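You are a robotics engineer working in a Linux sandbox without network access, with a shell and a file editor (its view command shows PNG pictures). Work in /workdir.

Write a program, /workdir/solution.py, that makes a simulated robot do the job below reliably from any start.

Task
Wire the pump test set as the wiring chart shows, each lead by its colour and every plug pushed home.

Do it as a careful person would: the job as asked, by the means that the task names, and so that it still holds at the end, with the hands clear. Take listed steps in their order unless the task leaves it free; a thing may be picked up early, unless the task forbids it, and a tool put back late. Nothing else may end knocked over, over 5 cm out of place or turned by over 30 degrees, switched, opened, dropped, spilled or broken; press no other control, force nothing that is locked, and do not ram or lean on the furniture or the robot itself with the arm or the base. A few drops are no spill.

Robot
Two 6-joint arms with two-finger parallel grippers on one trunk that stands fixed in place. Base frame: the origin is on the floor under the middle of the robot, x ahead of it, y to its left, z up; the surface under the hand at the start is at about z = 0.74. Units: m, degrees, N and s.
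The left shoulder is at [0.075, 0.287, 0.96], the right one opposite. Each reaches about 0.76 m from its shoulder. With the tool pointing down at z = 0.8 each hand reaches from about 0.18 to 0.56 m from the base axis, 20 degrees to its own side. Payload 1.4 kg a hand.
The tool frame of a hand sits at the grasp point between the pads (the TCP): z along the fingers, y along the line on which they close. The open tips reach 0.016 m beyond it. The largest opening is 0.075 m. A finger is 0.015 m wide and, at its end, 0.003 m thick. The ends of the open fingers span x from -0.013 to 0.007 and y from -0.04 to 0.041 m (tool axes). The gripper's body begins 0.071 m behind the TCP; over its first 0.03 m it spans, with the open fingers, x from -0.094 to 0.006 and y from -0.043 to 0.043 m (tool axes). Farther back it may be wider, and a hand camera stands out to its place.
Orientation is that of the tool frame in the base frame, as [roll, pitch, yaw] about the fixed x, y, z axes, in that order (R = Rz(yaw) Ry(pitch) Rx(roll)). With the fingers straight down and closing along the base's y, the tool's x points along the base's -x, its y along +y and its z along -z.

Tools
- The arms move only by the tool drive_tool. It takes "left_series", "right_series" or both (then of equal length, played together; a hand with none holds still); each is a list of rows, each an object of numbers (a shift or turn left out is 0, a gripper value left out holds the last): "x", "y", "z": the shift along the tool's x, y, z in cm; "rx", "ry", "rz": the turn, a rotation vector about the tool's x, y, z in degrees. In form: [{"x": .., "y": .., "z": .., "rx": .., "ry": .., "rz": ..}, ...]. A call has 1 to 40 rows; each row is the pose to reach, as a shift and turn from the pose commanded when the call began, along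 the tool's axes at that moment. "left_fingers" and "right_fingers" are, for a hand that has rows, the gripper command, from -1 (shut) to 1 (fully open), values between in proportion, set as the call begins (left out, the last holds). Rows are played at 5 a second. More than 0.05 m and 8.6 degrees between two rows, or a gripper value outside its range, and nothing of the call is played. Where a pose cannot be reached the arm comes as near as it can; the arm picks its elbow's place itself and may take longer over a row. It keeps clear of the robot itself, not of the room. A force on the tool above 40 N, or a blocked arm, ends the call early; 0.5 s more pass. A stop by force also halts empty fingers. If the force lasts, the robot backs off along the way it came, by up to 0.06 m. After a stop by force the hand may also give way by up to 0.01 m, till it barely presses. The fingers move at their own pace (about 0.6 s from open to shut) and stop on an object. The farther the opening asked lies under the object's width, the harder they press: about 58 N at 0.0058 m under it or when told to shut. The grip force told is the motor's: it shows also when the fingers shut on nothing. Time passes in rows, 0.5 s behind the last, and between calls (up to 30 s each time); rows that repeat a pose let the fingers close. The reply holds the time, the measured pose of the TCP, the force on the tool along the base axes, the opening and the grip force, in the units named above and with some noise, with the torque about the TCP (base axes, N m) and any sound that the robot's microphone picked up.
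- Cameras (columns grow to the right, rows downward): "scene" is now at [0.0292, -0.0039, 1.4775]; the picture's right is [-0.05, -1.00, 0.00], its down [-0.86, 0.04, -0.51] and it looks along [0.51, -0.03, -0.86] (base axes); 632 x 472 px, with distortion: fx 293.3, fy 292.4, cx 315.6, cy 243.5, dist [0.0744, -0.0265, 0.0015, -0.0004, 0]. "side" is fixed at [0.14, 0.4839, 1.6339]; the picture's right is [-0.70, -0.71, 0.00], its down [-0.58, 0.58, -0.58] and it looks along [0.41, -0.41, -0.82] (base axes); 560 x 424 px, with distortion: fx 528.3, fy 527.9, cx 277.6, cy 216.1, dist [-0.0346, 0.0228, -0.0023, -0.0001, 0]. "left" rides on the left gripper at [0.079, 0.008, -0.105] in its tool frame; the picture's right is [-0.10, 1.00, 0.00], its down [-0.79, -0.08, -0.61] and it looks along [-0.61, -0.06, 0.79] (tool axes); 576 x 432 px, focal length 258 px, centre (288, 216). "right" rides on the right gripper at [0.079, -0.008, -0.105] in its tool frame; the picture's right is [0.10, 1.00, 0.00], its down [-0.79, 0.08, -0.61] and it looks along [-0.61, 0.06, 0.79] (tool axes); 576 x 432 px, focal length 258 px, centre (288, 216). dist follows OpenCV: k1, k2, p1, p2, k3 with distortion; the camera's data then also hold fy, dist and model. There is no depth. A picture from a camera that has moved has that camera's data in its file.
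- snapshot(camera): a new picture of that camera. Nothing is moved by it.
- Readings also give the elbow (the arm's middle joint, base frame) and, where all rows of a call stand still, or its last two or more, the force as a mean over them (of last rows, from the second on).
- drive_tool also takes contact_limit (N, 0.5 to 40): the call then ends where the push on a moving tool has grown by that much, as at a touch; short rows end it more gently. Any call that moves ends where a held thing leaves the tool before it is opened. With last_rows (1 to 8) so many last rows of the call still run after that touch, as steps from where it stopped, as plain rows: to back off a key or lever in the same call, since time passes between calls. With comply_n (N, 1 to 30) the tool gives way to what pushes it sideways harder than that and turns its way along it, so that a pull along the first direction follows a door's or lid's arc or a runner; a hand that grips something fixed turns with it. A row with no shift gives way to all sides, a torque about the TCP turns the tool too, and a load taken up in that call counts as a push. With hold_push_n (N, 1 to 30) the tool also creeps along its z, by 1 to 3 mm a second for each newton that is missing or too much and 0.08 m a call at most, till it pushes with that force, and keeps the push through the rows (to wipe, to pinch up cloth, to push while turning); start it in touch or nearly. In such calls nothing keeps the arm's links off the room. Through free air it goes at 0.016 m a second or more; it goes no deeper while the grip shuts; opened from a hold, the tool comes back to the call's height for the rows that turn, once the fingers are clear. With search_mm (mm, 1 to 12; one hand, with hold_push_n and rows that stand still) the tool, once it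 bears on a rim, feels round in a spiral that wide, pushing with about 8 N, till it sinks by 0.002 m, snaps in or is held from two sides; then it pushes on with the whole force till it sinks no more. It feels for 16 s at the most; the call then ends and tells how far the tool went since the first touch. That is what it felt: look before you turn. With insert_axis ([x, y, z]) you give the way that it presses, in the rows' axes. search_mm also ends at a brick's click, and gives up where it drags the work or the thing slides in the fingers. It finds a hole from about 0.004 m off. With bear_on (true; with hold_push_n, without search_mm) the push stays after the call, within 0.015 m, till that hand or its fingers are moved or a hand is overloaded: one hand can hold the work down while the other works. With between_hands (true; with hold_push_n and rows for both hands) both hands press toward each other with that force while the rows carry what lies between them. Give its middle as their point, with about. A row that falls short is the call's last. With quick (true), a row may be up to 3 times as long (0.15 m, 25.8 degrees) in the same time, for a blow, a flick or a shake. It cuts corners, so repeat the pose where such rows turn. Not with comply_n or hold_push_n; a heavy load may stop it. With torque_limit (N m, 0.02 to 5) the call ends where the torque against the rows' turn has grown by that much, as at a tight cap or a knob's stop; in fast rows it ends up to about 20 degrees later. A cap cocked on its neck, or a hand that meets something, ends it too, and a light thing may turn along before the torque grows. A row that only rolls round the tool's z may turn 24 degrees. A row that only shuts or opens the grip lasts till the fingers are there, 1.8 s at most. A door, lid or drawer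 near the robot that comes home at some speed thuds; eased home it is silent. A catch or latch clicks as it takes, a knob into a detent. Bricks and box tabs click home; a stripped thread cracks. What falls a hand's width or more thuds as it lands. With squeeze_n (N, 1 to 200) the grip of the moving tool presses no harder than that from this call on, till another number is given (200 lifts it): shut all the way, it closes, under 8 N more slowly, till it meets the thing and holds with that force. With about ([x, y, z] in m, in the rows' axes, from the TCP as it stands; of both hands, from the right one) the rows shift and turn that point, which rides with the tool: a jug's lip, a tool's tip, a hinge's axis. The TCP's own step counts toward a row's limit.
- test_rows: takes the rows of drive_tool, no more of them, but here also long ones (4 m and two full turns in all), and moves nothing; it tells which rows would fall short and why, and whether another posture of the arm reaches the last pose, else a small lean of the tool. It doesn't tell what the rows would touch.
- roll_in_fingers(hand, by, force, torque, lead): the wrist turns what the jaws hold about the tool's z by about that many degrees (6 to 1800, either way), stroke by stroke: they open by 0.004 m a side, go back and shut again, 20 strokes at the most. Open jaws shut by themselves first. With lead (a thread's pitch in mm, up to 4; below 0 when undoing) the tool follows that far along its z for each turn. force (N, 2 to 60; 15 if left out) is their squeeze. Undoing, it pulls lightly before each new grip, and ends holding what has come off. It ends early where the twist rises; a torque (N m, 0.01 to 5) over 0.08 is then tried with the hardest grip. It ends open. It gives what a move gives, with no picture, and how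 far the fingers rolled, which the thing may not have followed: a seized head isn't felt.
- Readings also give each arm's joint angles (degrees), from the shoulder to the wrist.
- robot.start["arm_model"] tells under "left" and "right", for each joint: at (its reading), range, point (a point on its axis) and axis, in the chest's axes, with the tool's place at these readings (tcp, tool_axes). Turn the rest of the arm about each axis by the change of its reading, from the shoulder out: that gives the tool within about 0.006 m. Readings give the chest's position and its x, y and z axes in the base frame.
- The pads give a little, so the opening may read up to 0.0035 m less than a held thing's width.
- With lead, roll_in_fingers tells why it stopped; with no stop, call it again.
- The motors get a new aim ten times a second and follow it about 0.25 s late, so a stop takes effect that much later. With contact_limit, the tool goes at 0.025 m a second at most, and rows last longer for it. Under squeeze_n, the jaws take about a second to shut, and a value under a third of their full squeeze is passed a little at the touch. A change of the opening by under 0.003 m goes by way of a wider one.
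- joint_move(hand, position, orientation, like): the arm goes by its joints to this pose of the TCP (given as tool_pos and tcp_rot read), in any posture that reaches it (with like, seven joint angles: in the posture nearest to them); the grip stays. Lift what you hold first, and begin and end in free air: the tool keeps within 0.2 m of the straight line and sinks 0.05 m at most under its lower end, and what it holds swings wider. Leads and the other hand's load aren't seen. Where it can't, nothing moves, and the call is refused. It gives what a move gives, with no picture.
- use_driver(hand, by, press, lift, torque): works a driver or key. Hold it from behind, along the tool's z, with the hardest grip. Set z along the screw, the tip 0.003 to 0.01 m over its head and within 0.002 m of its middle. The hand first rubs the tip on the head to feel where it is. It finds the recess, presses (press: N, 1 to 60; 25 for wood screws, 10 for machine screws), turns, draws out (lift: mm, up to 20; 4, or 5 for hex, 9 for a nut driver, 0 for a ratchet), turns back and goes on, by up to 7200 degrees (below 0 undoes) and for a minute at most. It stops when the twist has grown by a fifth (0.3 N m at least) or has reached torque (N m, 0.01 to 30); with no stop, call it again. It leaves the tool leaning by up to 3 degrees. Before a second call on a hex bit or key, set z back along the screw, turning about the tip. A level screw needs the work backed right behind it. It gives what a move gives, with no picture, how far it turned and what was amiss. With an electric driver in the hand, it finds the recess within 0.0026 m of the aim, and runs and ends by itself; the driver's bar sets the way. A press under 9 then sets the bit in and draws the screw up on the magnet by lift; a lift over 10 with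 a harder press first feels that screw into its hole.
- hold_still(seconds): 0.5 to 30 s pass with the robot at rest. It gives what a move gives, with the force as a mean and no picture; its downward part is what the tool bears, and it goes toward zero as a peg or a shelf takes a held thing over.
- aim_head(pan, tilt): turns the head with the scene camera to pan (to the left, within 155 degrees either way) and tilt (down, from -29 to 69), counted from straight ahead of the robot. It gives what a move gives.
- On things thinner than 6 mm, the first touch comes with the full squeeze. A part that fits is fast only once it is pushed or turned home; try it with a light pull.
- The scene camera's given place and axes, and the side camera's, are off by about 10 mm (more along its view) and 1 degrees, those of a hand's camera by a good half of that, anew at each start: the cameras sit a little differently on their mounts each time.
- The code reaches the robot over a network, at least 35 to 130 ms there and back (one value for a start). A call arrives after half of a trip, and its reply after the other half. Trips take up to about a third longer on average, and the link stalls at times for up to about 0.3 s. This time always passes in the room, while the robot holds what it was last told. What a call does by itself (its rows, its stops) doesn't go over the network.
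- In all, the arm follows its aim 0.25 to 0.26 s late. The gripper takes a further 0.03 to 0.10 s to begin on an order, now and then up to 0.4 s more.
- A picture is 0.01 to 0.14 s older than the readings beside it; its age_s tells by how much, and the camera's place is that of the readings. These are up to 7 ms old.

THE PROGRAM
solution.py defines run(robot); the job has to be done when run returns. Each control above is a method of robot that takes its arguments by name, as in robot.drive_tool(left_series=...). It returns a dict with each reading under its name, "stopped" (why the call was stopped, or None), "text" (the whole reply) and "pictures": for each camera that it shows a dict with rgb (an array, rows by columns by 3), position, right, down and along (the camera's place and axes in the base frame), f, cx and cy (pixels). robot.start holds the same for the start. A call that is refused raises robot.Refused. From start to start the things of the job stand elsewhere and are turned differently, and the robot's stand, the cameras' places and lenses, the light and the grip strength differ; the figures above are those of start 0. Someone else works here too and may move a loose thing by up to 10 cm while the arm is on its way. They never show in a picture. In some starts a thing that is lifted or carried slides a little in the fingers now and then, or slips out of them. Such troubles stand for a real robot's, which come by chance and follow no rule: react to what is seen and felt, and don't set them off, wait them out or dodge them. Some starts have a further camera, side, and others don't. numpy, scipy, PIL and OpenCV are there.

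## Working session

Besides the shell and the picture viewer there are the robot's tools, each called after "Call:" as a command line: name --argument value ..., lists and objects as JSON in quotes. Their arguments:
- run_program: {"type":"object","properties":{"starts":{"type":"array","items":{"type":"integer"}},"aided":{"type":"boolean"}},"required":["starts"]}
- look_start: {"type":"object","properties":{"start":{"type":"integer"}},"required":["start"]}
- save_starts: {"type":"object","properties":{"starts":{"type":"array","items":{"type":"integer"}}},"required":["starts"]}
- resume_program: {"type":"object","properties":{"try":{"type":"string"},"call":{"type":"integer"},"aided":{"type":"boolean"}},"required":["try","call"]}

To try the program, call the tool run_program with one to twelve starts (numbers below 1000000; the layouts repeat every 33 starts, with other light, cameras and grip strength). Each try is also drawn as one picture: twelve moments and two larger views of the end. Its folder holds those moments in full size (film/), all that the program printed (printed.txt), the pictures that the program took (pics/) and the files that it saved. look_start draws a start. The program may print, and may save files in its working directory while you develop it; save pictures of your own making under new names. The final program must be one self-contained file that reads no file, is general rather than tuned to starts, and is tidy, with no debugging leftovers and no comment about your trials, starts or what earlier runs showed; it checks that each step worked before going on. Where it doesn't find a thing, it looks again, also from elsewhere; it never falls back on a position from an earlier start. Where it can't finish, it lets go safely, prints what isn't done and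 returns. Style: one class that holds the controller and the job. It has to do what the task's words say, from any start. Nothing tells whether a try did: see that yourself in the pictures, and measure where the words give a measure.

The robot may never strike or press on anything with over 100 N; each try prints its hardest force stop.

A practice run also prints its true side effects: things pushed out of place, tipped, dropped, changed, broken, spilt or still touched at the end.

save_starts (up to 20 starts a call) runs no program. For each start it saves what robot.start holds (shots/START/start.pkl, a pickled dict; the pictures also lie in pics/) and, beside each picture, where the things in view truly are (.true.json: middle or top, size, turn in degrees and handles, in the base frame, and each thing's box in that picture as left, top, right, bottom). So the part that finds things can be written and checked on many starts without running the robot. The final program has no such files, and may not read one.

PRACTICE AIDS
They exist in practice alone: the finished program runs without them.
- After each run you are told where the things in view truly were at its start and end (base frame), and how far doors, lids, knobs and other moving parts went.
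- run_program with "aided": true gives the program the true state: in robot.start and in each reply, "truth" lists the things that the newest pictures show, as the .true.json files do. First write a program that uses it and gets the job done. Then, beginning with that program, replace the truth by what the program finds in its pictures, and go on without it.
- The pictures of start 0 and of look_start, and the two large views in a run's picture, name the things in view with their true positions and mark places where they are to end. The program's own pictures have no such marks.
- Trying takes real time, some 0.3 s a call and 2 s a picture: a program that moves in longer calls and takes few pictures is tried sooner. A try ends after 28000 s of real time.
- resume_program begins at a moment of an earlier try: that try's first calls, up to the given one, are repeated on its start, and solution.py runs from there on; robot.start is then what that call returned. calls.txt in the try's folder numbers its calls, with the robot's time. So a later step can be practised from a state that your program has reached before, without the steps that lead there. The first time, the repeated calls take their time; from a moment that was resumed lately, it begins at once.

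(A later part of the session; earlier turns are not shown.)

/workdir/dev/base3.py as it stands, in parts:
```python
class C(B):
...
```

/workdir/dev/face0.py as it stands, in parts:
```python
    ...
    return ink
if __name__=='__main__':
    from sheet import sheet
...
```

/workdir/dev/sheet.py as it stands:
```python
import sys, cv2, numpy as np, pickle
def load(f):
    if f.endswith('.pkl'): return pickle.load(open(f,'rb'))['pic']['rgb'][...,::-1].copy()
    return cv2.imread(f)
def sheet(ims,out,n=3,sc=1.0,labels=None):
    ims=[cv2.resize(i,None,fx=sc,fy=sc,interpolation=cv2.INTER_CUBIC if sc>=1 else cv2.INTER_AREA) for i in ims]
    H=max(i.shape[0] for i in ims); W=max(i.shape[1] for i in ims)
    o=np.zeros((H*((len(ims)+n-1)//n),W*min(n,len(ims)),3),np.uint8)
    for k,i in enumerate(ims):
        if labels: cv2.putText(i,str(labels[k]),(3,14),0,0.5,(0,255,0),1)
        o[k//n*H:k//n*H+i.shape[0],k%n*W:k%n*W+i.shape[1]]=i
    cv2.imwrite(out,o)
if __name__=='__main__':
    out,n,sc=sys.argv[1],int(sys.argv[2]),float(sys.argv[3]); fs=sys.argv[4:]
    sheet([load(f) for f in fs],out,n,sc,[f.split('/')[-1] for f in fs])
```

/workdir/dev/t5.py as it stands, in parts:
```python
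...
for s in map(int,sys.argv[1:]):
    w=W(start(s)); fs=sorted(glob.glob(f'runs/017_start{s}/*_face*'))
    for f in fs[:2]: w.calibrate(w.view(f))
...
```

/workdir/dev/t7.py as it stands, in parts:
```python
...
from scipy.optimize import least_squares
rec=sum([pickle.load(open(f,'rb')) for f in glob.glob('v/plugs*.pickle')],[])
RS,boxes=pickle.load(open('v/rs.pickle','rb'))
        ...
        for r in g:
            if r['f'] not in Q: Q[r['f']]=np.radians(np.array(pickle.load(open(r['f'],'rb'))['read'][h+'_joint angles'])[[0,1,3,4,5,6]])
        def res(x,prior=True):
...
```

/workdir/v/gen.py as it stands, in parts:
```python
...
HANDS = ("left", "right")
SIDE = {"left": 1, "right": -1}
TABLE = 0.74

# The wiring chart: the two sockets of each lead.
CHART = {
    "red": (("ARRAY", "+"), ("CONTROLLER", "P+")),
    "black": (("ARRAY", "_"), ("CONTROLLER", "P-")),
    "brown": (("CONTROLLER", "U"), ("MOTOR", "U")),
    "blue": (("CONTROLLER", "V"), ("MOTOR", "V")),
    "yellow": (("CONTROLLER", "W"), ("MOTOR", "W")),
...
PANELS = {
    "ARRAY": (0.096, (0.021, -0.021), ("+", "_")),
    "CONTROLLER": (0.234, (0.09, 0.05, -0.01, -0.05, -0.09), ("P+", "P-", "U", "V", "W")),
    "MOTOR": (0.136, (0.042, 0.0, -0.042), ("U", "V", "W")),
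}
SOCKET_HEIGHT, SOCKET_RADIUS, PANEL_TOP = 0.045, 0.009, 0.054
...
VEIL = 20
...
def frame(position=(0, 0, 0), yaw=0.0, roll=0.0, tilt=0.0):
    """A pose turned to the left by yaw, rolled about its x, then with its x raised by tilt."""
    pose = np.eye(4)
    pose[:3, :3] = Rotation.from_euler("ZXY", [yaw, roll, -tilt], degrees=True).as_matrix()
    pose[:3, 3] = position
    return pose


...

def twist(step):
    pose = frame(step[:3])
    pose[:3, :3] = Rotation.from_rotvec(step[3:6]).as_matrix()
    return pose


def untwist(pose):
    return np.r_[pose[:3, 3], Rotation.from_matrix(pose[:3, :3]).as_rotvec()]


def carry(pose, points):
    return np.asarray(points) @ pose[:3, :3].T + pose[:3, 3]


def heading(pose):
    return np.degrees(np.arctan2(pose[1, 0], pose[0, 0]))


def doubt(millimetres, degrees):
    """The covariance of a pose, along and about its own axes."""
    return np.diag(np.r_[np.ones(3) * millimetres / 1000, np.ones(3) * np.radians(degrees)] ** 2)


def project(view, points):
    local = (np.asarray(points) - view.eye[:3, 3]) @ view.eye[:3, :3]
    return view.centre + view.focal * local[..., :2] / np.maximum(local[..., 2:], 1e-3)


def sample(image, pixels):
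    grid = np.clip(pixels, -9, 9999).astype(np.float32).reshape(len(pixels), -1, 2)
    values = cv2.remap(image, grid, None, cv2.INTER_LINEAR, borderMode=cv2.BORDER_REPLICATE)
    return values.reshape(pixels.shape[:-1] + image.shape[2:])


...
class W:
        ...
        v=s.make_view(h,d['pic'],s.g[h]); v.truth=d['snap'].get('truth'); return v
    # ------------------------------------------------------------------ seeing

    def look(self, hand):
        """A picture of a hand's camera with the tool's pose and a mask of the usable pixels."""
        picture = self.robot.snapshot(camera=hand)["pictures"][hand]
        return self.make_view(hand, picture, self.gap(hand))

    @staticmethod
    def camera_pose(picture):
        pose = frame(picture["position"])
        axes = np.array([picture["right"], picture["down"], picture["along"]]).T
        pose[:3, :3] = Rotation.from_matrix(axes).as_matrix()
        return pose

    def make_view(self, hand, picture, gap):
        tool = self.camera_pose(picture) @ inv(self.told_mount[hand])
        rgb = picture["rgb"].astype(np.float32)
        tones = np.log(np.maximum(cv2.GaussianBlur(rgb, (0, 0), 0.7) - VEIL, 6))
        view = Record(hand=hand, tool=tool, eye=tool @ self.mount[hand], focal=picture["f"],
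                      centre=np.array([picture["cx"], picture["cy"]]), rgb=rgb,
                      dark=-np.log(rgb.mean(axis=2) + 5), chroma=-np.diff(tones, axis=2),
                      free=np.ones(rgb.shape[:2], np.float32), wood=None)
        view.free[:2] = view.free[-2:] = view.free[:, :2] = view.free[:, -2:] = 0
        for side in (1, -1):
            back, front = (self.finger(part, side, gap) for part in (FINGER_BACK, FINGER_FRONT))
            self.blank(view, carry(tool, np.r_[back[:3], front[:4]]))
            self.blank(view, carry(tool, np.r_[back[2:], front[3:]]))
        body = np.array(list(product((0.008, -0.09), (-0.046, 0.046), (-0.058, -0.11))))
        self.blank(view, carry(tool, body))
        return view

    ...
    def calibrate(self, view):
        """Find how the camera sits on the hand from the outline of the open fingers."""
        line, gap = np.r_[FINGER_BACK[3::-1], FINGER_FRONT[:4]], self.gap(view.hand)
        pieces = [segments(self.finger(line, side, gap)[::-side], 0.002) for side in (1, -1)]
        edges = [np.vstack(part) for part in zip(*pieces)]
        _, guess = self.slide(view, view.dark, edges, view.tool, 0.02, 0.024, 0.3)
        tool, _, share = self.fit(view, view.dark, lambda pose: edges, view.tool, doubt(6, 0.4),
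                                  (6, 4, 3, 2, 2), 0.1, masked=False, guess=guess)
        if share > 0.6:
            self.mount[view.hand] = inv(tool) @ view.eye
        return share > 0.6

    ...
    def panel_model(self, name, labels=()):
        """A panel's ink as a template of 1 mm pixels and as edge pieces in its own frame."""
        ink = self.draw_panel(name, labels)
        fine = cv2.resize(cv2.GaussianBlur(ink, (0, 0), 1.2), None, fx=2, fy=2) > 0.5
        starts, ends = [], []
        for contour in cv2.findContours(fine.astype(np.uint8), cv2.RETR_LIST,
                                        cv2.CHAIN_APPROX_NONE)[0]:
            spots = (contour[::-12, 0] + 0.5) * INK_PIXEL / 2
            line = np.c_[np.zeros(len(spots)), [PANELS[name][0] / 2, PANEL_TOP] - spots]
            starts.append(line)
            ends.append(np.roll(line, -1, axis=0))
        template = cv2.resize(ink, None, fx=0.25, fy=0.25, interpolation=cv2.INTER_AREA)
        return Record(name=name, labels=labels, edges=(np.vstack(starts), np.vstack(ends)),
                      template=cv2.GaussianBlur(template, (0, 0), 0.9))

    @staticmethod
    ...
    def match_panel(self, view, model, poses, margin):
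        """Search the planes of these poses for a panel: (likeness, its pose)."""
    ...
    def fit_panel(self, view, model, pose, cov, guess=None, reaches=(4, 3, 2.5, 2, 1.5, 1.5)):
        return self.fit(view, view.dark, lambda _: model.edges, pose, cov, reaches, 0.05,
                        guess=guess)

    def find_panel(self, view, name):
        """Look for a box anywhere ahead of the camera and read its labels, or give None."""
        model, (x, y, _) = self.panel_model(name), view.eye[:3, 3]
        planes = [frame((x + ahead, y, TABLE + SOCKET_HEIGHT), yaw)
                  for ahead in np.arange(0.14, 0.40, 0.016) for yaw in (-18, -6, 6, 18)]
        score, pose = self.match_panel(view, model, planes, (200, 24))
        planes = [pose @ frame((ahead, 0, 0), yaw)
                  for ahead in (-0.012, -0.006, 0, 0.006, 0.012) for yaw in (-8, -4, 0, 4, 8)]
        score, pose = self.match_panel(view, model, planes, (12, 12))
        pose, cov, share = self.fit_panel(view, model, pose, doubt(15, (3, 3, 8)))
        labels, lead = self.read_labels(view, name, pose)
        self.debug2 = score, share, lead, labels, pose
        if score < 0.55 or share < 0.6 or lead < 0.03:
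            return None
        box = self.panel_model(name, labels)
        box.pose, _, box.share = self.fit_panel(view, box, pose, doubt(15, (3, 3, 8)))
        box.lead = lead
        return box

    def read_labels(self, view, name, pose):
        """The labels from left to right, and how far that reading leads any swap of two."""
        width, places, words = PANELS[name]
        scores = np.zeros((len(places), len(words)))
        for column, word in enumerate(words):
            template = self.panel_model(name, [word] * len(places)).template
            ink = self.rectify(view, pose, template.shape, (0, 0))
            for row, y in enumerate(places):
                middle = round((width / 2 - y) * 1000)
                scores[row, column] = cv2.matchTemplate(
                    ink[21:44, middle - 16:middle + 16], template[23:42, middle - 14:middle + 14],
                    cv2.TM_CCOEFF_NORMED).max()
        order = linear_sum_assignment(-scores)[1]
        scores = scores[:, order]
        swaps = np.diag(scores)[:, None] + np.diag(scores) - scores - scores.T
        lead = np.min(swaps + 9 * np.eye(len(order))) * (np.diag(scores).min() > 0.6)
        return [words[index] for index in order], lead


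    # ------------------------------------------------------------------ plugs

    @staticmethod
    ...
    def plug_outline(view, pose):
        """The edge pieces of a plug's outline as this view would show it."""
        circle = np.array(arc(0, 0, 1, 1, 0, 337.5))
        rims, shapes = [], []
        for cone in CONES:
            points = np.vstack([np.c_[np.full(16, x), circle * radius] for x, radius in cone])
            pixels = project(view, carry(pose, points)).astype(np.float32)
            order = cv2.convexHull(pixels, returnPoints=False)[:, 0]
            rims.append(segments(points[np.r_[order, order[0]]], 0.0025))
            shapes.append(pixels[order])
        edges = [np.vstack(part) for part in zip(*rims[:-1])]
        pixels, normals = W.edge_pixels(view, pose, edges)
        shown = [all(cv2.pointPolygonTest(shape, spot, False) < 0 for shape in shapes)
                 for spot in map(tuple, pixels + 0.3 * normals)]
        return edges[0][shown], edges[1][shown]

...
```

```bash
cd /workdir; python3 - <<'E'
p='src/p1_head.py'; s=open(p).read()
s=s.replace('''def twist(step):
    pose = frame(step[:3])
    pose[:3, :3] = Rotation.from_rotvec(step[3:6]).as_matrix()
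    return pose


def untwist(pose):
    return np.r_[pose[:3, 3], Rotation.from_matrix(pose[:3, :3]).as_rotvec()]
''','''def hand_angles(pose):
    """The yaw, roll and tilt of a tool pose."""
    turn = Rotation.from_matrix(pose[:3, :3] * [-1, 1, -1])
    return turn.as_euler("ZXY", degrees=True) * [1, 1, -1]


def twist(step):
    pose = np.eye(4)
    pose[:3, :3], pose[:3, 3] = Rotation.from_rotvec(step[3:6]).as_matrix(), step[:3]
    return pose


def untwist(pose):
    return np.r_[pose[:3, 3], Rotation.from_matrix(pose[:3, :3]).as_rotvec()]
''')
s=s.replace('''TABLE = 0.74
''','''TABLE = 0.74

# The arms: joint stiffness (N m / rad), how far a joint's reading may be off and its play
# (rad), and a posture from which inverse kinematics starts.
STIFFNESS = np.array([80, 80, 80, 10, 10, 10])
JOINT_ERROR, JOINT_PLAY = np.radians([1, 1.3, 1.3, 2, 2, 2.2]), np.radians(0.4)
POSTURE = np.radians([0, 25, 110, 20, 90, 0])
''')
open(p,'w').write(s)
p='src/p3_see.py'; s=open(p).read()
old=s[s.index("    def make_view"):s.index("        view.free[:2] =")]
new='''    def make_view(self, hand, picture, gap):
        rgb = picture["rgb"].astype(np.float32)
        tones = np.log(np.maximum(cv2.GaussianBlur(rgb, (0, 0), 0.7) - VEIL, 6))
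        view = Record(hand=hand, read=self.camera_pose(picture) @ inv(self.arms[hand].told_mount),
                      angles=self.angles(hand), focal=picture["f"], rgb=rgb,
                      centre=np.array([picture["cx"], picture["cy"]]), wood=None,
                      dark=-np.log(rgb.mean(axis=2) + 5), chroma=-np.diff(tones, axis=2),
                      free=np.ones(rgb.shape[:2], np.float32))
        tool = self.place(view)
'''
s=s.replace(old,new)
s=s.replace('''    @staticmethod
    def finger(points''','''    def place(self, view):
        """Set a view's tool and camera poses by the present calibration."""
        view.tool = self.correction(view.hand, view.angles, self.state) @ view.read
        view.eye = view.tool @ self.arms[view.hand].mount
        return view.tool

    @staticmethod
    def finger(points''')
s=s.replace("self.mount[view.hand] = inv(tool) @ view.eye","self.arms[view.hand].mount = inv(tool) @ view.eye")
old=s[s.index("    def find_panel"):s.index("    def read_labels")]
new='''    def find_panel(self, view, name):
        """Look for a box anywhere ahead of the camera, read its labels, and note it."""
        model, (x, y, _) = self.panel_model(name), view.eye[:3, 3]
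        planes = [frame((x + ahead, y, TABLE + SOCKET_HEIGHT), yaw, roll)
                  for ahead in np.arange(0.14, 0.40, 0.02) for yaw in (-18, -6, 6, 18)
                  for roll in (-3, 3)]
        score, pose = self.match_panel(view, model, planes, (200, 36))
        planes = [pose @ frame((ahead, 0, 0), yaw, roll) for ahead in np.linspace(-0.012, 0.012, 5)
                  for yaw in (-6, 0, 6) for roll in (-3, 0, 3)]
        score, pose = self.match_panel(view, model, planes, (12, 12))
        if score < 0.5:
            return
        pose, _, share = self.fit_panel(view, model, pose, doubt(15, (3, 3, 8)))
        labels, lead = self.read_labels(view, name, pose)
        self.debug2 = score, share, lead, labels, pose
        if share > 0.6 and lead > 0.1:
            box = self.boxes[name] = self.panel_model(name, labels)
            self.state[box.slot] = pose[0, 3], pose[1, 3], np.radians(heading(pose))

    def box_pose(self, box, state=None):
        x, y, yaw = (self.state if state is None else state)[box.slot]
        return frame((x, y, TABLE + SOCKET_HEIGHT), np.degrees(yaw))

    def spot_panel(self, view, box, margin=30):
        """A known panel's pose and covariance as this view shows it, or None."""
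        pose, steps = self.box_pose(box), np.linspace(-1, 1, 5) * margin / 30
        middles = project(view, carry(pose, box.edges[0]))
        if np.mean(sample(view.free, middles[None])) < 0.3:
            return None
        planes = [pose @ frame((0.02 * ahead, 0, 0), 4 * yaw, 4 * roll)
                  for ahead in steps for yaw in steps[::2] for roll in steps]
        score, guess = self.match_panel(view, box, planes, (margin, margin))
        pose, cov, share = self.fit_panel(view, box, pose, doubt(20, 6), guess)
        self.debug2 = score, share
        return (pose, cov) if score > 0.4 and share > 0.6 else None

    def learn_panel(self, view, box, margin=30):
        """Improve the calibration and a box's place by this view; gives the panel as seen."""
        found = self.spot_panel(view, box, margin)
        if found is None:
            return None
        seen = inv(view.tool) @ found[0]
        self.learn(view.hand, found[1] + doubt(1.5, 0.7), lambda state: untwist(
            inv(self.correction(view.hand, view.angles, state) @ view.read @ seen)
            @ self.box_pose(box, state)))
        return self.place(view) @ seen

'''
s=s.replace(old,new)
s=s.replace('''        return Record(name=name, labels=labels, edges=(np.vstack(starts), np.vstack(ends)),
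''','''        return Record(name=name, labels=labels, edges=(np.vstack(starts), np.vstack(ends)),
                      slot=12 + 3 * list(PANELS).index(name) + np.arange(3),
''')
open(p,'w').write(s)
E
cat > src/p2_arm.py <<'E'


class Wiring:
    """The controller of both arms and the wiring job."""

    def __init__(self, robot):
        self.robot, self.reply = robot, robot.start
        self.arms = {hand: self.load_arm(hand) for hand in HANDS}
        # What is learnt on the way: each arm's joint errors, then each box's x, y and yaw.
        self.state = np.zeros(21)
        self.state_cov = np.diag(np.r_[JOINT_ERROR, JOINT_ERROR, np.full(9, 0.1)] ** 2)
        self.boxes, self.sockets, self.plugs = {}, [], []
        self.sounds = ""

    # ------------------------------------------------------------------ arms

    def load_arm(self, hand):
        start = self.robot.start
        model, chest = start["arm_model"][hand], frame(start["chest position"])
        chest[:3, :3] = np.transpose(start["chest axes"])
        used = np.flatnonzero(norm(model["axis"], axis=1) > 0.5)
        axes = np.array(model["axis"])[used] @ chest[:3, :3].T
        tool = frame(model["tcp"])
        tool[:3, :3] = Rotation.from_matrix(np.transpose(model["tool_axes"])).as_matrix()
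        mount = inv(self.read_pose(hand)) @ self.camera_pose(start["pictures"][hand])
        return Record(used=used, at=np.radians(model["at"])[used], tool=chest @ tool,
                      limits=np.radians(model["range"])[used].T, told_mount=mount, mount=mount,
                      points=carry(chest, model["point"])[used], slot=6 * HANDS.index(hand) + np.arange(6),
                      axes=axes / norm(axes, axis=1, keepdims=True))

    def read_pose(self, hand):
        pose = frame(self.reply[hand + "_tool_pos"])
        pose[:3, :3] = Rotation.from_euler("xyz", self.reply[hand + "_tcp_rot"], True).as_matrix()
        return pose

    def angles(self, hand):
        return np.radians(self.reply[hand + "_joint angles"])[self.arms[hand].used]

    def gap(self, hand):
        return self.reply[hand + "_finger_gap"]

    def forward(self, hand, angles, point=(0, 0, 0)):
        """The tool's pose at these joint angles, and the Jacobian of a point on the tool."""
        arm, pose, links = self.arms[hand], np.eye(4), np.tile(np.eye(4), (6, 1, 1))
        links[:, :3, :3] = Rotation.from_rotvec(arm.axes * (angles - arm.at)[:, None]).as_matrix()
        links[:, :3, 3] = arm.points - np.einsum("nij,nj->ni", links[:, :3, :3], arm.points)
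        points, axes = [], []
        for link, origin, axis in zip(links, arm.points, arm.axes):
            pose = pose @ link
            points.append(carry(pose, origin))
            axes.append(pose[:3, :3] @ axis)
        pose = pose @ arm.tool
        return pose, np.hstack([np.cross(axes, carry(pose, point) - points), axes]).T

    def inverse(self, hand, target, angles=POSTURE):
        """The joint angles for a tool pose, and the degrees they keep from their limits."""
        weights = np.array([1, 1, 1, 0.2, 0.2, 0.2])
        for _ in range(25):
            pose, slopes = self.forward(hand, angles)
            error = weights * np.r_[(target - pose)[:3, 3], untwist(target @ inv(pose))[3:]]
            if norm(error) < 5e-5:
                low, high = self.arms[hand].limits
                return angles, np.degrees(np.minimum(angles - low, high - angles).min())
            slopes = weights[:, None] * slopes
            step = np.linalg.solve(slopes.T @ slopes + 1e-4 * np.eye(6), slopes.T @ error)
            angles = angles + step * min(1, 0.5 / np.abs(step).max())
        return angles, -90

    def correction(self, hand, angles, state):
        """What takes the tool's pose as read to where the tool truly is."""
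        truly = self.forward(hand, angles + state[self.arms[hand].slot])[0]
        return truly @ inv(self.forward(hand, angles)[0])

    def pose(self, hand):
        return self.correction(hand, self.angles(hand), self.state) @ self.read_pose(hand)

    def learn(self, hand, noise, misfit):
        """A Kalman update of the state, by a misfit that would be zero if it were right."""
        rest = misfit(self.state)
        slopes = np.transpose([(misfit(self.state + step) - rest) / 1e-5 for step in np.eye(21) * 1e-5])
        play = slopes[:, self.arms[hand].slot] * JOINT_PLAY
        spread = slopes @ self.state_cov @ slopes.T + noise + play @ play.T
        surprise = rest @ np.linalg.solve(spread, rest) / len(rest)
        self.debug3 = surprise
        gain = self.state_cov @ slopes.T @ inv(spread) / max(1, surprise / 3)
        self.state = self.state - gain @ rest
        self.state_cov = self.state_cov - gain @ slopes @ self.state_cov
E
sed -i 's/W\.edge_pixels/Wiring.edge_pixels/' src/p4_plugs.py
cat > dev/off.py <<'E'
"""offline harness"""
import sys,glob,pickle,time,re,os,types; sys.path.insert(0,'/workdir/dev')
import numpy as np, cv2
from sheet import sheet
np.set_printoptions(precision=4,suppress=True,linewidth=170)
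def load():
    code=''.join(open(p).read() for p in sorted(glob.glob('/workdir/src/p*.py')))
    open('/workdir/v/gen.py','w').write(code)
    g={}; exec(compile(code,'/workdir/v/gen.py','exec'),g)
    class W(g['Wiring']):
        def __init__(s,st): super().__init__(types.SimpleNamespace(start=st))
        def view(s,f):
            d=pickle.load(open(f,'rb')); h=os.path.basename(f).split('_')[1]; s.reply=d['read']
            v=s.make_view(h,d['pic'],s.gap(h)); v.truth=d['snap'].get('truth'); return v
    g['W']=W; return g
def start(s): return pickle.load(open(f'/workdir/shots/{s%33}/start.pkl','rb'))
def overlay(v,dbg,box=None,sc=3,gam=0.7):
    px,n,r,found,vis,sw=dbg
    if box is None:
        lo=np.clip(px.min(0)-12,0,[560,420]).astype(int); hi=np.clip(px.max(0)+12,lo+8,[576,432]).astype(int); box=(*lo,*hi)
    im=np.clip((v.rgb[...,::-1]/255)**gam*270,0,255).astype(np.uint8)
    z=cv2.resize(im[box[1]:box[3],box[0]:box[2]],None,fx=sc,fy=sc,interpolation=cv2.INTER_CUBIC)
    for p,nn,rr,f,vv in zip(px,n,r,found,vis):
        q=tuple(((p-box[:2]+.5)*sc).astype(int)); 
        cv2.circle(z,q,1,(0,255,0) if f and abs(rr)<.9 else (0,0,255) if vv else (255,128,0),-1)
    return z
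E
cat > dev/t8.py <<'E'
import sys; sys.path.insert(0,'dev')
from off import *
globals().update(load())
rec=sum([pickle.load(open(f,'rb')) for f in glob.glob('v/plugs*.pickle')],[])
for s in map(int,sys.argv[1:]):
    w=W(start(s)); fs=sorted(glob.glob(f'runs/017_start{s}/*_face*')); t0=time.time()
    for f in fs[:2]: assert w.calibrate(w.view(f))
    def ev():
        out=[]
        for h in HANDS:
            g=[r for r in rec if r['s']==s and r['hand']==h and norm(r['err'][:2])<0.045 and abs(r['dy'])<12 and not r['flip'] and r['clear']>.8 and 'low' not in r['f']]
            e=[]
            for r in g:
                q=np.radians(np.array(pickle.load(open(r['f'],'rb'))['read'][h+'_joint angles'])[[0,1,3,4,5,6]]); C=w.correction(h,q,w.state)
                eye=(C@r['eye'])[:3,3]; cen=carry(C@r['pose'],[-.013,0,0]); a=(cen-eye)/norm(cen-eye); d=r['truth']-eye; e.append(norm(d-a*(a@d))*1000)
            out.append(f'{np.mean(e):.1f}/{np.max(e):.0f}')
        return ' '.join(out)
    log=[ev()]; sur=[]
    for f,name in zip(fs,('CONTROLLER','MOTOR','ARRAY','CONTROLLER')):
        v=w.view(f)
        if name not in w.boxes: w.find_panel(v,name)
        if name in w.boxes:
            r=w.learn_panel(v,w.boxes[name]); sur.append(None if r is None else round(w.debug3,1))
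    log.append(ev())
    for f in fs+sorted(glob.glob(f'runs/017_start{s}/*_top*')):
        v=w.view(f)
        for b in w.boxes.values():
            if f in fs and b.name==('CONTROLLER','MOTOR','ARRAY','CONTROLLER')[fs.index(f)]: continue
            w.debug2=None; r=w.learn_panel(v,b)
            if w.debug2: sur.append('%s%.2f,%.2f'%(b.name[0],*w.debug2)+('' if r is None else ':%.1f'%w.debug3))
    log.append(ev())
    print(s,' | '.join(log),w.state[12:].round(3),f'{time.time()-t0:.0f}s'); print('   ',*sur)
E
export OMP_NUM_THREADS=1; (python3 dev/t8.py 0 1 2 3 4 > v/o1 2>&1 & python3 dev/t8.py 5 6 7 8 9 10 > v/o2 2>&1; wait); cat v/o1 v/o2
```

```text
0 8.2/18 5.7/10 | 5.5/8 2.4/4 | 5.0/9 3.2/6 [ 0.506  0.272  0.016  0.51   0.012  0.011  0.514 -0.258  0.011] 29s
    0.1 0.2 0.2 0.3 M0.48,0.99:0.1 A0.85,0.89:0.3 C0.65,0.99:0.0 C0.73,1.00:0.1 M0.92,0.98:0.2 A0.49,0.96:1.4 C0.59,0.99:0.3 A0.81,0.98:0.2 C0.72,0.99:0.2 A0.86,0.93:0.2 C0.69,0.99:0.1 M0.90,0.99:0.2 C0.64,1.00:0.2 A0.84,0.90:0.3 C0.55,0.98:0.3 M0.56,1.00:0.2 M0.91,0.98:0.1 C0.72,0.99:0.3
1 7.9/16 17.0/27 | 8.4/16 17.4/21 | 12.0/22 20.4/26 [ 0.515  0.233  0.041  0.524 -0.027  0.032  0.533 -0.298  0.031] 31s
    0.1 0.9 0.3 1.1 A0.84,0.91:0.2 C0.80,1.00:0.2 C0.49,1.00:0.1 M0.73,0.99:0.1 A0.89,0.91:0.7 C0.64,0.99:0.2 C0.81,1.00:0.3 M0.70,1.00:0.2 A0.90,0.97:0.4 A0.39,0.95 C0.82,1.00:0.1 M0.95,1.00:0.2 A0.68,0.91:0.3 C0.66,0.99:0.1 A0.41,0.33 C0.62,0.99:0.0 M0.92,1.00:0.1 M0.58,0.97:0.4 C0.79,0.99:0.1 M0.95,1.00:0.1
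2 8.1/20 9.4/16 | 9.3/14 8.0/11 | 9.8/19 10.2/13 [ 0.453  0.215  0.002  0.453 -0.046 -0.01   0.451 -0.315 -0.01 ] 26s
    0.1 0.1 0.4 0.2 A0.84,0.84:0.3 C0.68,0.99:0.0 C0.74,0.99:0.7 A0.59,0.98:0.2 C0.62,1.00:0.3 M0.70,1.00:0.2 A0.91,0.97:0.2 A0.77,0.90:0.1 C0.89,1.00:0.0 M0.89,0.99:0.0 C0.86,0.99:0.2 A0.83,0.91:0.5 C0.61,0.98:0.2 M0.88,0.99:0.2 C0.88,0.98:0.2 M0.82,1.00:0.2
3 9.0/14 5.7/10 | 5.5/13 3.3/9 | 9.4/18 4.8/7 [ 0.462  0.217  0.008  0.464 -0.044 -0.009  0.462 -0.313 -0.008] 35s
    0.2 0.3 0.4 0.5 A0.88,0.85:0.6 C0.62,0.99:0.1 C0.79,0.99:0.9 A0.61,0.98:0.3 C0.60,0.99:0.3 M0.64,1.00:0.3 A0.83,0.98:0.5 A0.83,0.91:0.3 C0.83,1.00:0.0 M0.86,0.99:0.1 C0.87,0.99:0.2 A0.85,0.91:0.5 C0.50,0.98:0.4 M0.84,0.99:0.3 C0.61,1.00:0.3 C0.75,0.99:0.4 M0.81,0.99:0.2
4 13.7/22 6.1/12 | 11.8/15 8.1/10 | 15.2/19 10.1/12 [ 0.525  0.26  -0.01   0.522 -0.002 -0.018  0.517 -0.271 -0.018] 35s
    0.7 0.3 0.2 0.1 M0.67,0.99:0.3 A0.86,0.92:0.7 C0.70,0.97:0.1 C0.65,1.00:0.2 M0.96,1.00:0.1 A0.61,0.93:1.0 C0.79,0.99:0.2 A0.63,0.97:0.3 A0.94,0.91:0.5 C0.61,0.99:0.1 A0.84,0.97:0.3 C0.74,0.98:0.1 M0.96,0.99:0.1 C0.69,1.00:0.3 M0.65,0.97:0.2 A0.83,0.92:0.5 C0.59,0.95:0.1 M0.71,1.00:0.1 M0.93,0.99:0.1 C0.69,0.87:0.4
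5 15.0/20 6.7/11 | 15.2/21 10.9/17 | 15.0/20 12.6/20 [ 0.494  0.282  0.04   0.504  0.023  0.03   0.512 -0.247  0.029] 30s
    0.4 0.2 0.5 0.6 M0.48,0.99:0.1 A0.89,0.86:0.2 C0.68,1.00:0.1 C0.74,1.00:0.1 M0.94,0.99:0.1 A0.56,0.91:1.9 C0.56,0.96:0.4 A0.92,0.97:0.4 C0.75,0.98:0.4 A0.91,0.91:0.1 C0.77,1.00:0.1 M0.94,1.00:0.2 C0.65,1.00:0.4 A0.88,0.92:0.6 C0.54,0.98:0.1 M0.79,1.00:0.2 M0.90,0.96:0.1 C0.78,0.97:0.2 M0.78,1.00:0.6
6 10.2/19 7.6/16 | 8.3/11 11.2/16 | 9.6/12 11.5/16 [ 0.47   0.271  0.014  0.472  0.011 -0.     0.473 -0.259  0.001] 29s
    0.4 0.3 0.0 0.2 C0.46,0.99:0.4 M0.71,0.97:0.1 C0.69,0.99:0.1 A0.85,0.93:0.1 C0.59,1.00:0.1 A0.65,0.95:0.2 C0.47,0.98:0.1 A0.77,0.96:0.3 C0.89,0.99:0.1 M0.90,0.99:0.1 C0.78,1.00:0.1 A0.78,0.94:0.3 M0.88,0.99:0.2 C0.63,1.00:0.1 M0.92,0.98:0.1 A0.50,0.46 C0.63,1.00:0.3 M0.71,0.99:0.2
7 3.8/7 9.5/16 | 3.5/7 8.9/11 | 5.7/9 11.3/14 [ 0.514  0.275  0.042  0.519  0.015  0.022  0.524 -0.256  0.019] 29s
    0.1 0.4 0.4 0.3 M0.76,0.99:0.0 A0.93,0.88:0.3 C0.67,1.00:0.1 C0.80,0.99:0.2 M0.87,1.00:0.3 C0.67,0.85:0.4 A0.92,0.95:1.2 C0.77,0.90:0.2 A0.93,0.90:0.4 C0.76,0.99:0.2 M0.97,0.99:0.2 C0.69,0.99:0.1 M0.69,0.85:0.1 A0.93,0.89:0.4 M0.69,1.00:0.2 M0.96,0.92:0.1 C0.68,0.93:0.7
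8 6.0/9 6.3/12 | 4.3/9 9.6/14 | 8.5/16 12.3/16 [ 0.466  0.272  0.019  0.47   0.012  0.008  0.472 -0.258  0.005] 36s
    0.0 0.3 0.2 0.6 A0.50,0.73:0.5 C0.48,0.99:0.2 C0.51,1.00:0.4 M0.69,0.97:0.1 C0.76,0.99:0.3 A0.79,0.91:0.1 C0.58,1.00:0.1 A0.84,0.98:0.5 C0.60,0.98:0.1 A0.86,0.94:0.2 C0.86,0.99:0.1 M0.92,0.99:0.1 C0.83,1.00:0.2 A0.83,0.93:0.6 M0.87,0.99:0.1 M0.94,0.97:0.2 C0.78,0.98:0.2 M0.70,1.00:0.1
9 8.7/12 13.8/24 | 8.5/10 5.0/9 | 9.2/10 9.0/13 [ 0.452  0.165  0.009  0.453 -0.096 -0.001  0.454 -0.366 -0.   ] 35s
    0.2 0.3 0.2 A0.87,0.83:0.4 C0.72,0.99:0.3 A0.62,0.87:0.7 C0.54,0.98:0.4 M0.95,1.00:0.5 A0.87,0.97:0.2 C0.80,1.00:0.1 A0.90,0.90:0.2 M0.64,0.96:0.2 C0.90,1.00:0.0 A0.76,0.95:0.6 C0.89,0.98:0.1 M0.90,0.99:0.1 C0.68,0.99:0.0 A0.58,0.93:1.3 M0.92,0.99:0.1 C0.69,1.00:0.1
10 12.8/20 4.1/9 | 5.4/10 1.9/4 | 4.3/8 3.3/6 [ 0.507  0.275  0.018  0.509  0.014  0.007  0.512 -0.256  0.009] 34s
    0.7 0.2 0.3 0.4 A0.88,0.87:0.5 C0.67,1.00:0.1 C0.64,1.00:0.2 M0.89,0.99:0.2 A0.60,0.96:0.8 C0.55,0.99:0.2 A0.86,0.94:0.3 A0.93,0.94:0.4 C0.62,0.99:0.1 A0.87,0.91:0.2 C0.73,1.00:0.2 M0.95,1.00:0.2 C0.68,1.00:0.1 A0.84,0.89:0.3 C0.59,0.98:0.2 M0.72,0.99:0.2 C0.64,1.00:0.2 M0.93,0.99:0.2 C0.66,0.92:0.6 M0.79,1.00:0.5
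```

```bash
cd /workdir; cat > dev/t9.py <<'E'
import sys; sys.path.insert(0,'dev')
from off import *
globals().update(load())
# cache panel observations in the tool frame
out={}
for s in map(int,sys.argv[1:]):
    w=W(start(s)); fs=sorted(glob.glob(f'runs/017_start{s}/*_face*')); obs=[]
    for f in fs[:2]: assert w.calibrate(w.view(f))
    for f,name in zip(fs,('CONTROLLER','MOTOR','ARRAY','CONTROLLER')):
        v=w.view(f)
        if name not in w.boxes: w.find_panel(v,name)
    st0=w.state.copy()
    for f in fs+sorted(glob.glob(f'runs/017_start{s}/*_top*')):
        v=w.view(f)
        for b in w.boxes.values():
            r=w.spot_panel(v,b)
            if r: obs.append(dict(f=f,hand=v.hand,name=b.name,seen=inv(v.tool)@r[0],cov=r[1],read=v.read,angles=v.angles,score=w.debug2[0],swell=w.debug[5],mount=w.arms[v.hand].mount)); w.learn_panel(v,b)
    out[s]=(st0,obs)
pickle.dump(out,open(f'v/obs{sys.argv[1]}.pickle','wb'))
E
export OMP_NUM_THREADS=1; (python3 dev/t9.py 0 1 2 3 4 > v/o1 2>&1 & python3 dev/t9.py 5 6 7 8 9 10 > v/o2 2>&1; wait); cat v/o1 v/o2
cat > dev/t10.py <<'E'
import sys; sys.path.insert(0,'dev')
from off import *
G=load(); globals().update(G)
from scipy.optimize import least_squares
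rec=sum([pickle.load(open(f,'rb')) for f in glob.glob('v/plugs*.pickle')],[])
OB={}; [OB.update(pickle.load(open(f,'rb'))) for f in glob.glob('v/obs*.pickle')]
Q={}
def ev(w,s):
    g=[r for r in rec if r['s']==s and norm(r['err'][:2])<0.045 and abs(r['dy'])<12 and not r['flip'] and r['clear']>.8 and 'low' not in r['f']]
    E=[];A=[]
    for r in g:
        h=r['hand']
        if r['f'] not in Q: Q[r['f']]=np.radians(np.array(pickle.load(open(r['f'],'rb'))['read'][h+'_joint angles'])[[0,1,3,4,5,6]])
        C=w.correction(h,Q[r['f']],w.state); eye=(C@r['eye'])[:3,3]; cen=carry(C@r['pose'],[-.013,0,0]); E.append(eye); A.append((cen-eye)/norm(cen-eye))
    E=np.array(E);A=np.array(A);T=np.array([r['truth'] for r in g]); hv=np.array(['hover' in r['f'] for r in g])
    def res(x):
        d=carry(frame((x[0],x[1],0),x[2]*100),T)-E; return (d-A*np.sum(A*d,1)[:,None])*1000
    x=least_squares(lambda x:res(x).ravel(),np.zeros(3)).x; e=norm(res(x),axis=1)
    return np.array([e[~hv].mean(),e[~hv].max(),e[hv].mean(),e[hv].max(),x[0]*1000,x[1]*1000,x[2]*100])
def run(sel,mm=1.5,dg=.7,play=.4,show=False):
    R=[]; G['JOINT_PLAY']=np.radians(play)
    for s in sorted(OB):
        w=W(start(s)); st0,obs=OB[s]; w.state=st0.copy()
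        for o in obs:
            if not sel(o): continue
            b=types.SimpleNamespace(slot=12+3*list(PANELS).index(o['name'])+np.arange(3))
            w.learn(o['hand'],o['cov']+doubt(mm,dg),lambda st:untwist(inv(w.correction(o['hand'],o['angles'],st)@o['read']@o['seen'])@w.box_pose(b,st)))
        R.append(ev(w,s))
        if show: print(s,R[-1].round(1),np.degrees(w.state[:12]).round(1))
    return np.abs(R).mean(0).round(1)
if __name__=='__main__':
    print('none',run(lambda o:False))
    print('face',run(lambda o:'face' in o['f']))
    print('all',run(lambda o:True,show=True))
    print('all',run(lambda o:True,3,2,.6))
    print('all',run(lambda o:True,1.5,3,.4))
    print('good',run(lambda o:o['score']>.75))
E
python3 dev/t10.py
```

```text
none [ 7.5 16.   8.3 14.5  3.2  2.4  0.4]
face [2.3 5.7 5.8 8.6 6.3 2.  0.7]
0 [ 2.   4.5  6.6  9.7 -0.9 -4.6  0.7] [-0.2  0.2  0.3  0.7  0.3 -0.6  0.8 -0.5  0.6 -1.1  1.1 -2.2]
1 [ 2.1  8.1  6.7 10.1 11.9 -4.4  1.9] [-1.5  0.2 -0.1 -0.2  1.1  3.   2.  -0.8  0.3 -5.2  1.6  2.1]
2 [ 1.3  2.8  5.4  8.4 -8.4 -2.5 -0.5] [ 0.3 -0.2  0.6  0.8 -0.7  0.5 -0.2 -0.5  0.9  1.9  1.  -0.5]
3 [ 2.6  9.3  9.2 16.2  2.4 -2.8 -0.5] [-0.6 -0.4  0.7 -1.5 -1.9  1.1 -1.  -0.6  0.8 -0.4 -0.6  1.6]
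4 [ 1.6  4.5  4.4  5.7 10.4 -1.9 -1.1] [ 0.9 -0.2  0.2 -3.7  0.   3.2 -0.6 -0.4  0.3 -1.1  1.6 -2.3]
5 [ 2.2  4.5 10.9 12.6 -7.1 -0.1  1.6] [-1.5 -0.   0.9  2.9  0.1 -1.3  0.7 -0.7  0.8 -0.8 -2.  -0.1]
6 [ 2.1  5.5  6.9 13.8 10.4  1.8 -0.1] [ 0.7  0.  -0.3 -2.2  1.8 -2.5  0.1 -0.2  0.1 -2.6  0.7  2.1]
7 [ 2.1  4.2  8.4 11.7  7.2 -3.4  0.8] [-1.1 -0.  -0.  -0.5 -1.2  0.4  0.9 -0.6  0.1 -2.8  1.1 -0.7]
8 [ 2.1  4.1 12.8 15.   8.7 -0.5  0.4] [-1.1 -0.2  0.3 -1.5 -1.9 -1.9 -0.3 -0.6  0.4 -2.5 -1.3 -0.9]
9 [ 1.1  2.9  5.2 10.5 -7.7 -5.1  0. ] [ 0.2  0.   0.6  1.1 -0.9  0.5  0.9 -0.3  0.8  1.3  3.8  0.7]
10 [ 1.4  3.6  4.3  6.  -1.1  1.   0.3] [ 0.9  0.2 -0.1  0.7  3.3 -2.2  0.6 -0.1 -0.   0.  -0.2 -3.4]
all [ 1.9  4.9  7.3 10.9  6.9  2.6  0.7]
all [ 1.8  5.   7.3 10.5  6.7  2.3  0.6]
all [ 1.7  5.   7.2 10.1  7.   2.4  0.7]
good [ 2.   5.1  7.  10.4  7.   2.6  0.7]
```

```bash
cd /workdir; python3 - <<'E'
s=open('dev/t10.py').read()
s=s.replace("    return np.array([e[~hv]","    if SHOW: print('     ',*[f\"{r['hand'][0]}{r['f'].split('/')[-1][:3]} y{heading(r['pose']):.0f} {(r['eye'][:3,:2].T@d).round(0)}\" for r,d in list(zip(g,res(x))) if 'hover' in r['f'] and r['c'] in r['f']][::2])\n    return np.array([e[~hv]").replace("Q={}","Q={}; SHOW=False")
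open('dev/t10.py','w').write(s)
E
python3 - <<'E'
import sys; sys.path.insert(0,'/workdir/dev')
import t10; t10.SHOW=True; t10.run(lambda o:True)
E
```

```text
      l015 y-90 [ 2. -8.] l017 y87 [-0. -1.]
      r015 y93 [ 3. -9.] l017 y-93 [ 0. -7.] l019 y90 [-3. -2.]
      l015 y-97 [ 3. -7.]
      r018 y-88 [ 2. -2.]
      r018 y-92 [ 2. -3.]
     
      r015 y86 [ 1. -8.] r020 y-93 [ 3. -2.]
      r015 y94 [ -0. -10.] l017 y87 [-0. -5.] l018 y-93 [ 4. -6.]
      l015 y-89 [  0. -13.] r017 y89 [  3. -10.]
      r016 y104 [ -0. -10.]
      r018 y-94 [ 5. -3.]
```

```bash
cd /workdir; cat > dev/t11.py <<'E'
import sys; sys.path.insert(0,'dev')
from t10 import *
COM=(-.035,0,-.11)
def fit(s,h,mode):
    w=W(start(s)); st0,obs=OB[s]; obs=[o for o in obs if o['hand']==h]
    g=[r for r in rec if r['s']==s and r['hand']==h and norm(r['err'][:2])<0.045 and abs(r['dy'])<12 and not r['flip'] and r['clear']>.8]
    for r in g:
        if r['f'] not in Q: Q[r['f']]=np.radians(np.array(pickle.load(open(r['f'],'rb'))['read'][h+'_joint angles'])[[0,1,3,4,5,6]])
    for o in obs: Q[o['f']]=o['angles']
    fs={r['f'] for r in g}|{o['f'] for o in obs}
    F={f:w.forward(h,Q[f],COM) for f in fs}
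    bx=np.array([.51 if st0[15]>.485 else .46])
    def res(x,prior=True):
        C={}
        for f in fs:
            lev=-F[f][1][2]; dq=x[:6].copy()
            if 'a' in mode: dq[3:]+=x[6]*lev[3:]/.1
            if 'b' in mode: dq[3:]+=x[7]*np.tanh(lev[3:]/.015)
            if 'c' in mode: dq[1:3]+=x[8]*lev[1:3]/.3
            C[f]=w.forward(h,Q[f]+dq)[0]@inv(F[f][0])
        out=[]
        for r in g:
            e=(C[r['f']]@r['eye'])[:3,3]; cen=carry(C[r['f']]@r['pose'],[-.013,0,0]); a=(cen-e)/norm(cen-e); d=r['truth']-e; out.append((d-a*(a@d))*1000)
        out=np.array(out); po=[]
        for o in obs:
            y=x[9]+dict(ARRAY=.26,CONTROLLER=0,MOTOR=-.27)[o['name']]
            m=untwist(inv(C[o['f']]@o['read']@o['seen'])@frame((bx[0]+x[10],y,.785))); po.append(np.linalg.solve(np.linalg.cholesky(o['cov']+doubt(1.5,.7)),m))
        return np.r_[out.ravel()/1.5,np.ravel(po),x[:9]/np.radians(2)] if prior else (out,np.array(po))
    x0=np.zeros(11); x0[9]=st0[16]
    r=least_squares(res,x0,loss='soft_l1'); out,po=res(r.x,0); hv=np.array(['top' not in r['f'] for r in g])
    return r.cost,np.degrees(r.x[:9]),r.x[9:],norm(out[hv],axis=1).mean() if hv.any() else np.nan
for mode in ('','a','b','abc'):
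    R=[fit(s,h,mode) for s in range(11) for h in HANDS]
    print(mode,np.mean([r[0] for r in R]),np.nanmean([r[3] for r in R]),'\n',np.mean([r[1] for r in R],0).round(1),np.std([r[1] for r in R],0).round(1))
print(np.array([r[2] for r in R]).T)
E
python3 dev/t11.py
```

```text
 78.87857851351754 3.6969742374160397 
 [-0.1  0.2  0.1 -0.3  0.2 -0.1 -0.  -0.  -0. ] [0.8 1.2 1.5 2.1 1.5 2.  0.  0.  0. ]
a 71.9360797388912 3.5014209439950115 
 [-0.   0.1  0.1 -0.2  0.2 -0.1  0.6  0.  -0. ] [0.8 1.1 1.5 2.2 1.5 1.9 0.7 0.  0. ]
b 69.43855133207211 3.349938992499817 
 [-0.   0.   0.2 -0.2  0.2 -0.1  0.   0.4 -0. ] [0.8 1.1 1.4 2.3 1.5 2.  0.  0.4 0. ]
abc 50.26103927950937 2.1446242267568048 
 [ 0.  -1.8  0.6 -0.9  0.2 -0.1 -0.5  0.4  0.9] [0.8 2.8 1.5 2.8 1.5 2.  1.  0.7 1. ]
[[ 0.0113  0.01   -0.0395 -0.0434 -0.0381 -0.0393 -0.0392 -0.0402  0.0093  0.0087  0.0101  0.0088  0.0114  0.0095  0.0113  0.0078  0.011   0.01   -0.0872 -0.0911
   0.0101  0.0097]
 [-0.0014 -0.001  -0.0005  0.0025 -0.0021 -0.0016 -0.0009  0.0013  0.0016  0.0024 -0.0031  0.0006  0.002   0.003   0.0006  0.0028 -0.0001  0.0012 -0.0026 -0.0021
  -0.0024 -0.0004]]
```

```bash
cd /workdir; cat > dev/t12.py <<'E'
import sys; sys.path.insert(0,'dev')
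from off import *
globals().update(load())
for s in range(11):
    w=W(start(s))
    for h in HANDS:
        T=[];Fz=[]
        for f in sorted(glob.glob(f'runs/017_start{s}/*.pkl')):
            w.reply=r=pickle.load(open(f,'rb'))['read']; J=w.forward(h,w.angles(h))[1]
            T.append(J.T@np.r_[r[h+'_force'],r[h+'_wrist_torque']]); Fz.append(r[h+'_force'])
        print(s,h[0],np.min(T,0).round(2),np.max(T,0).round(2),np.min(Fz,0),np.max(Fz,0))
E
python3 dev/t12.py
```

```text
0 l [-0.42 -1.35 -1.51 -0.99 -0.16 -0.22] [0.4  0.98 2.67 2.28 0.11 0.16] [-6.8 -1.9 -1.9] [ 4.3 10.1  3. ]
0 r [-1.17 -0.65 -1.74 -0.86 -0.26 -0.21] [0.26 1.04 2.79 1.6  0.45 0.1 ] [-7.2 -6.8 -2. ] [4.3 1.2 2.2]
1 l [-0.51 -2.07 -2.45 -1.83 -0.22 -0.22] [0.45 1.29 3.1  2.39 0.26 0.17] [-9.7 -7.4 -2. ] [3.5 4.7 2.8]
1 r [-0.66 -0.9  -1.82 -1.16 -0.15 -0.21] [0.4  1.07 3.13 2.63 0.2  0.14] [-10.7  -8.3  -1.7] [5.3 1.7 1.7]
2 l [-0.22 -1.75 -1.77 -1.32 -0.17 -0.33] [0.59 1.43 3.23 2.51 0.16 0.15] [-9.3 -3.2 -2.2] [4.9 5.9 3.2]
2 r [-0.67 -0.47 -1.19 -0.74 -0.11 -0.23] [0.39 1.   2.79 2.36 0.33 0.14] [-9.  -5.3 -1.6] [3.5 1.3 2.9]
3 l [-0.66 -1.07 -1.51 -0.98 -0.46 -0.3 ] [1.28 1.24 2.99 2.56 0.2  0.38] [-8.9 -2.5 -2. ] [3.6 9.5 3.1]
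3 r [-0.79 -0.89 -1.85 -1.37 -0.23 -0.24] [0.49 1.04 2.81 2.34 0.38 0.13] [-9.5 -6.  -2.6] [6.1 3.1 1. ]
4 l [-0.45 -0.96 -2.49 -1.63 -0.22 -0.29] [1.05 1.06 2.69 2.16 0.14 0.26] [-8.5 -4.1 -3.4] [6.6 5.1 2.4]
4 r [-1.11 -0.84 -1.91 -1.14 -0.25 -0.28] [0.78 1.58 3.04 2.64 0.47 0.43] [-8.2 -8.7 -2.2] [5.5 3.  3.2]
5 l [-0.81 -2.05 -3.44 -3.22 -0.09 -0.47] [0.53 1.04 2.81 2.29 0.25 0.15] [ -9.1 -10.1  -1.3] [10.9  4.2  2.6]
5 r [-1.06 -0.9  -1.68 -1.09 -0.2  -0.29] [0.45 1.28 2.96 2.29 0.45 0.08] [-9.3 -5.9 -1.8] [4.9 4.1 2.3]
6 l [-1.08 -0.75 -2.28 -1.85 -0.36 -0.2 ] [0.87 1.1  2.51 1.7  0.41 0.31] [-7.4 -6.5 -2. ] [6.4 5.7 2.6]
6 r [-0.9  -0.51 -1.91 -1.33 -0.22 -0.26] [0.48 1.24 2.86 2.2  0.33 0.11] [-9.  -6.1 -1.8] [5.8 4.3 1.9]
7 l [-0.19 -0.57 -1.76 -1.13 -0.31 -0.26] [0.48 1.58 2.92 2.86 0.09 0.45] [-8.9 -2.9 -2.8] [4.3 9.4 2.1]
7 r [-1.16 -0.71 -2.01 -1.18 -0.38 -0.33] [0.5  1.53 2.91 2.11 0.47 0.19] [-8.6 -6.3 -3.3] [5.7 1.8 1.6]
8 l [-0.46 -1.14 -2.3  -1.74 -0.16 -0.23] [0.36 1.32 2.94 2.31 0.16 0.09] [-8.6 -6.3 -2. ] [6.4 4.8 2. ]
8 r [-0.45 -0.49 -1.37 -0.93 -0.16 -0.13] [0.27 0.81 2.46 2.12 0.13 0.1 ] [-8.2 -4.3 -1.1] [3.9 0.9 1.5]
9 l [-0.42 -0.54 -1.93 -1.34 -0.14 -0.26] [0.31 1.46 2.85 2.06 0.4  0.13] [-8.1 -3.6 -2.6] [4.6 4.8 1. ]
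9 r [-1.1  -1.05 -1.75 -1.19 -0.13 -0.25] [0.52 1.68 3.26 2.38 0.38 0.24] [-9.9 -5.5 -2.8] [5.  3.5 1.7]
10 l [-0.56 -0.49 -2.05 -1.45 -0.11 -0.15] [0.27 0.62 2.1  1.56 0.22 0.14] [-7.  -3.3 -1. ] [5.6 2.1 2.2]
10 r [-0.94 -0.68 -1.98 -1.1  -0.35 -0.31] [0.46 0.84 2.29 1.91 0.39 0.15] [-7.9 -5.6 -1.5] [5.3 1.6 2.1]
```

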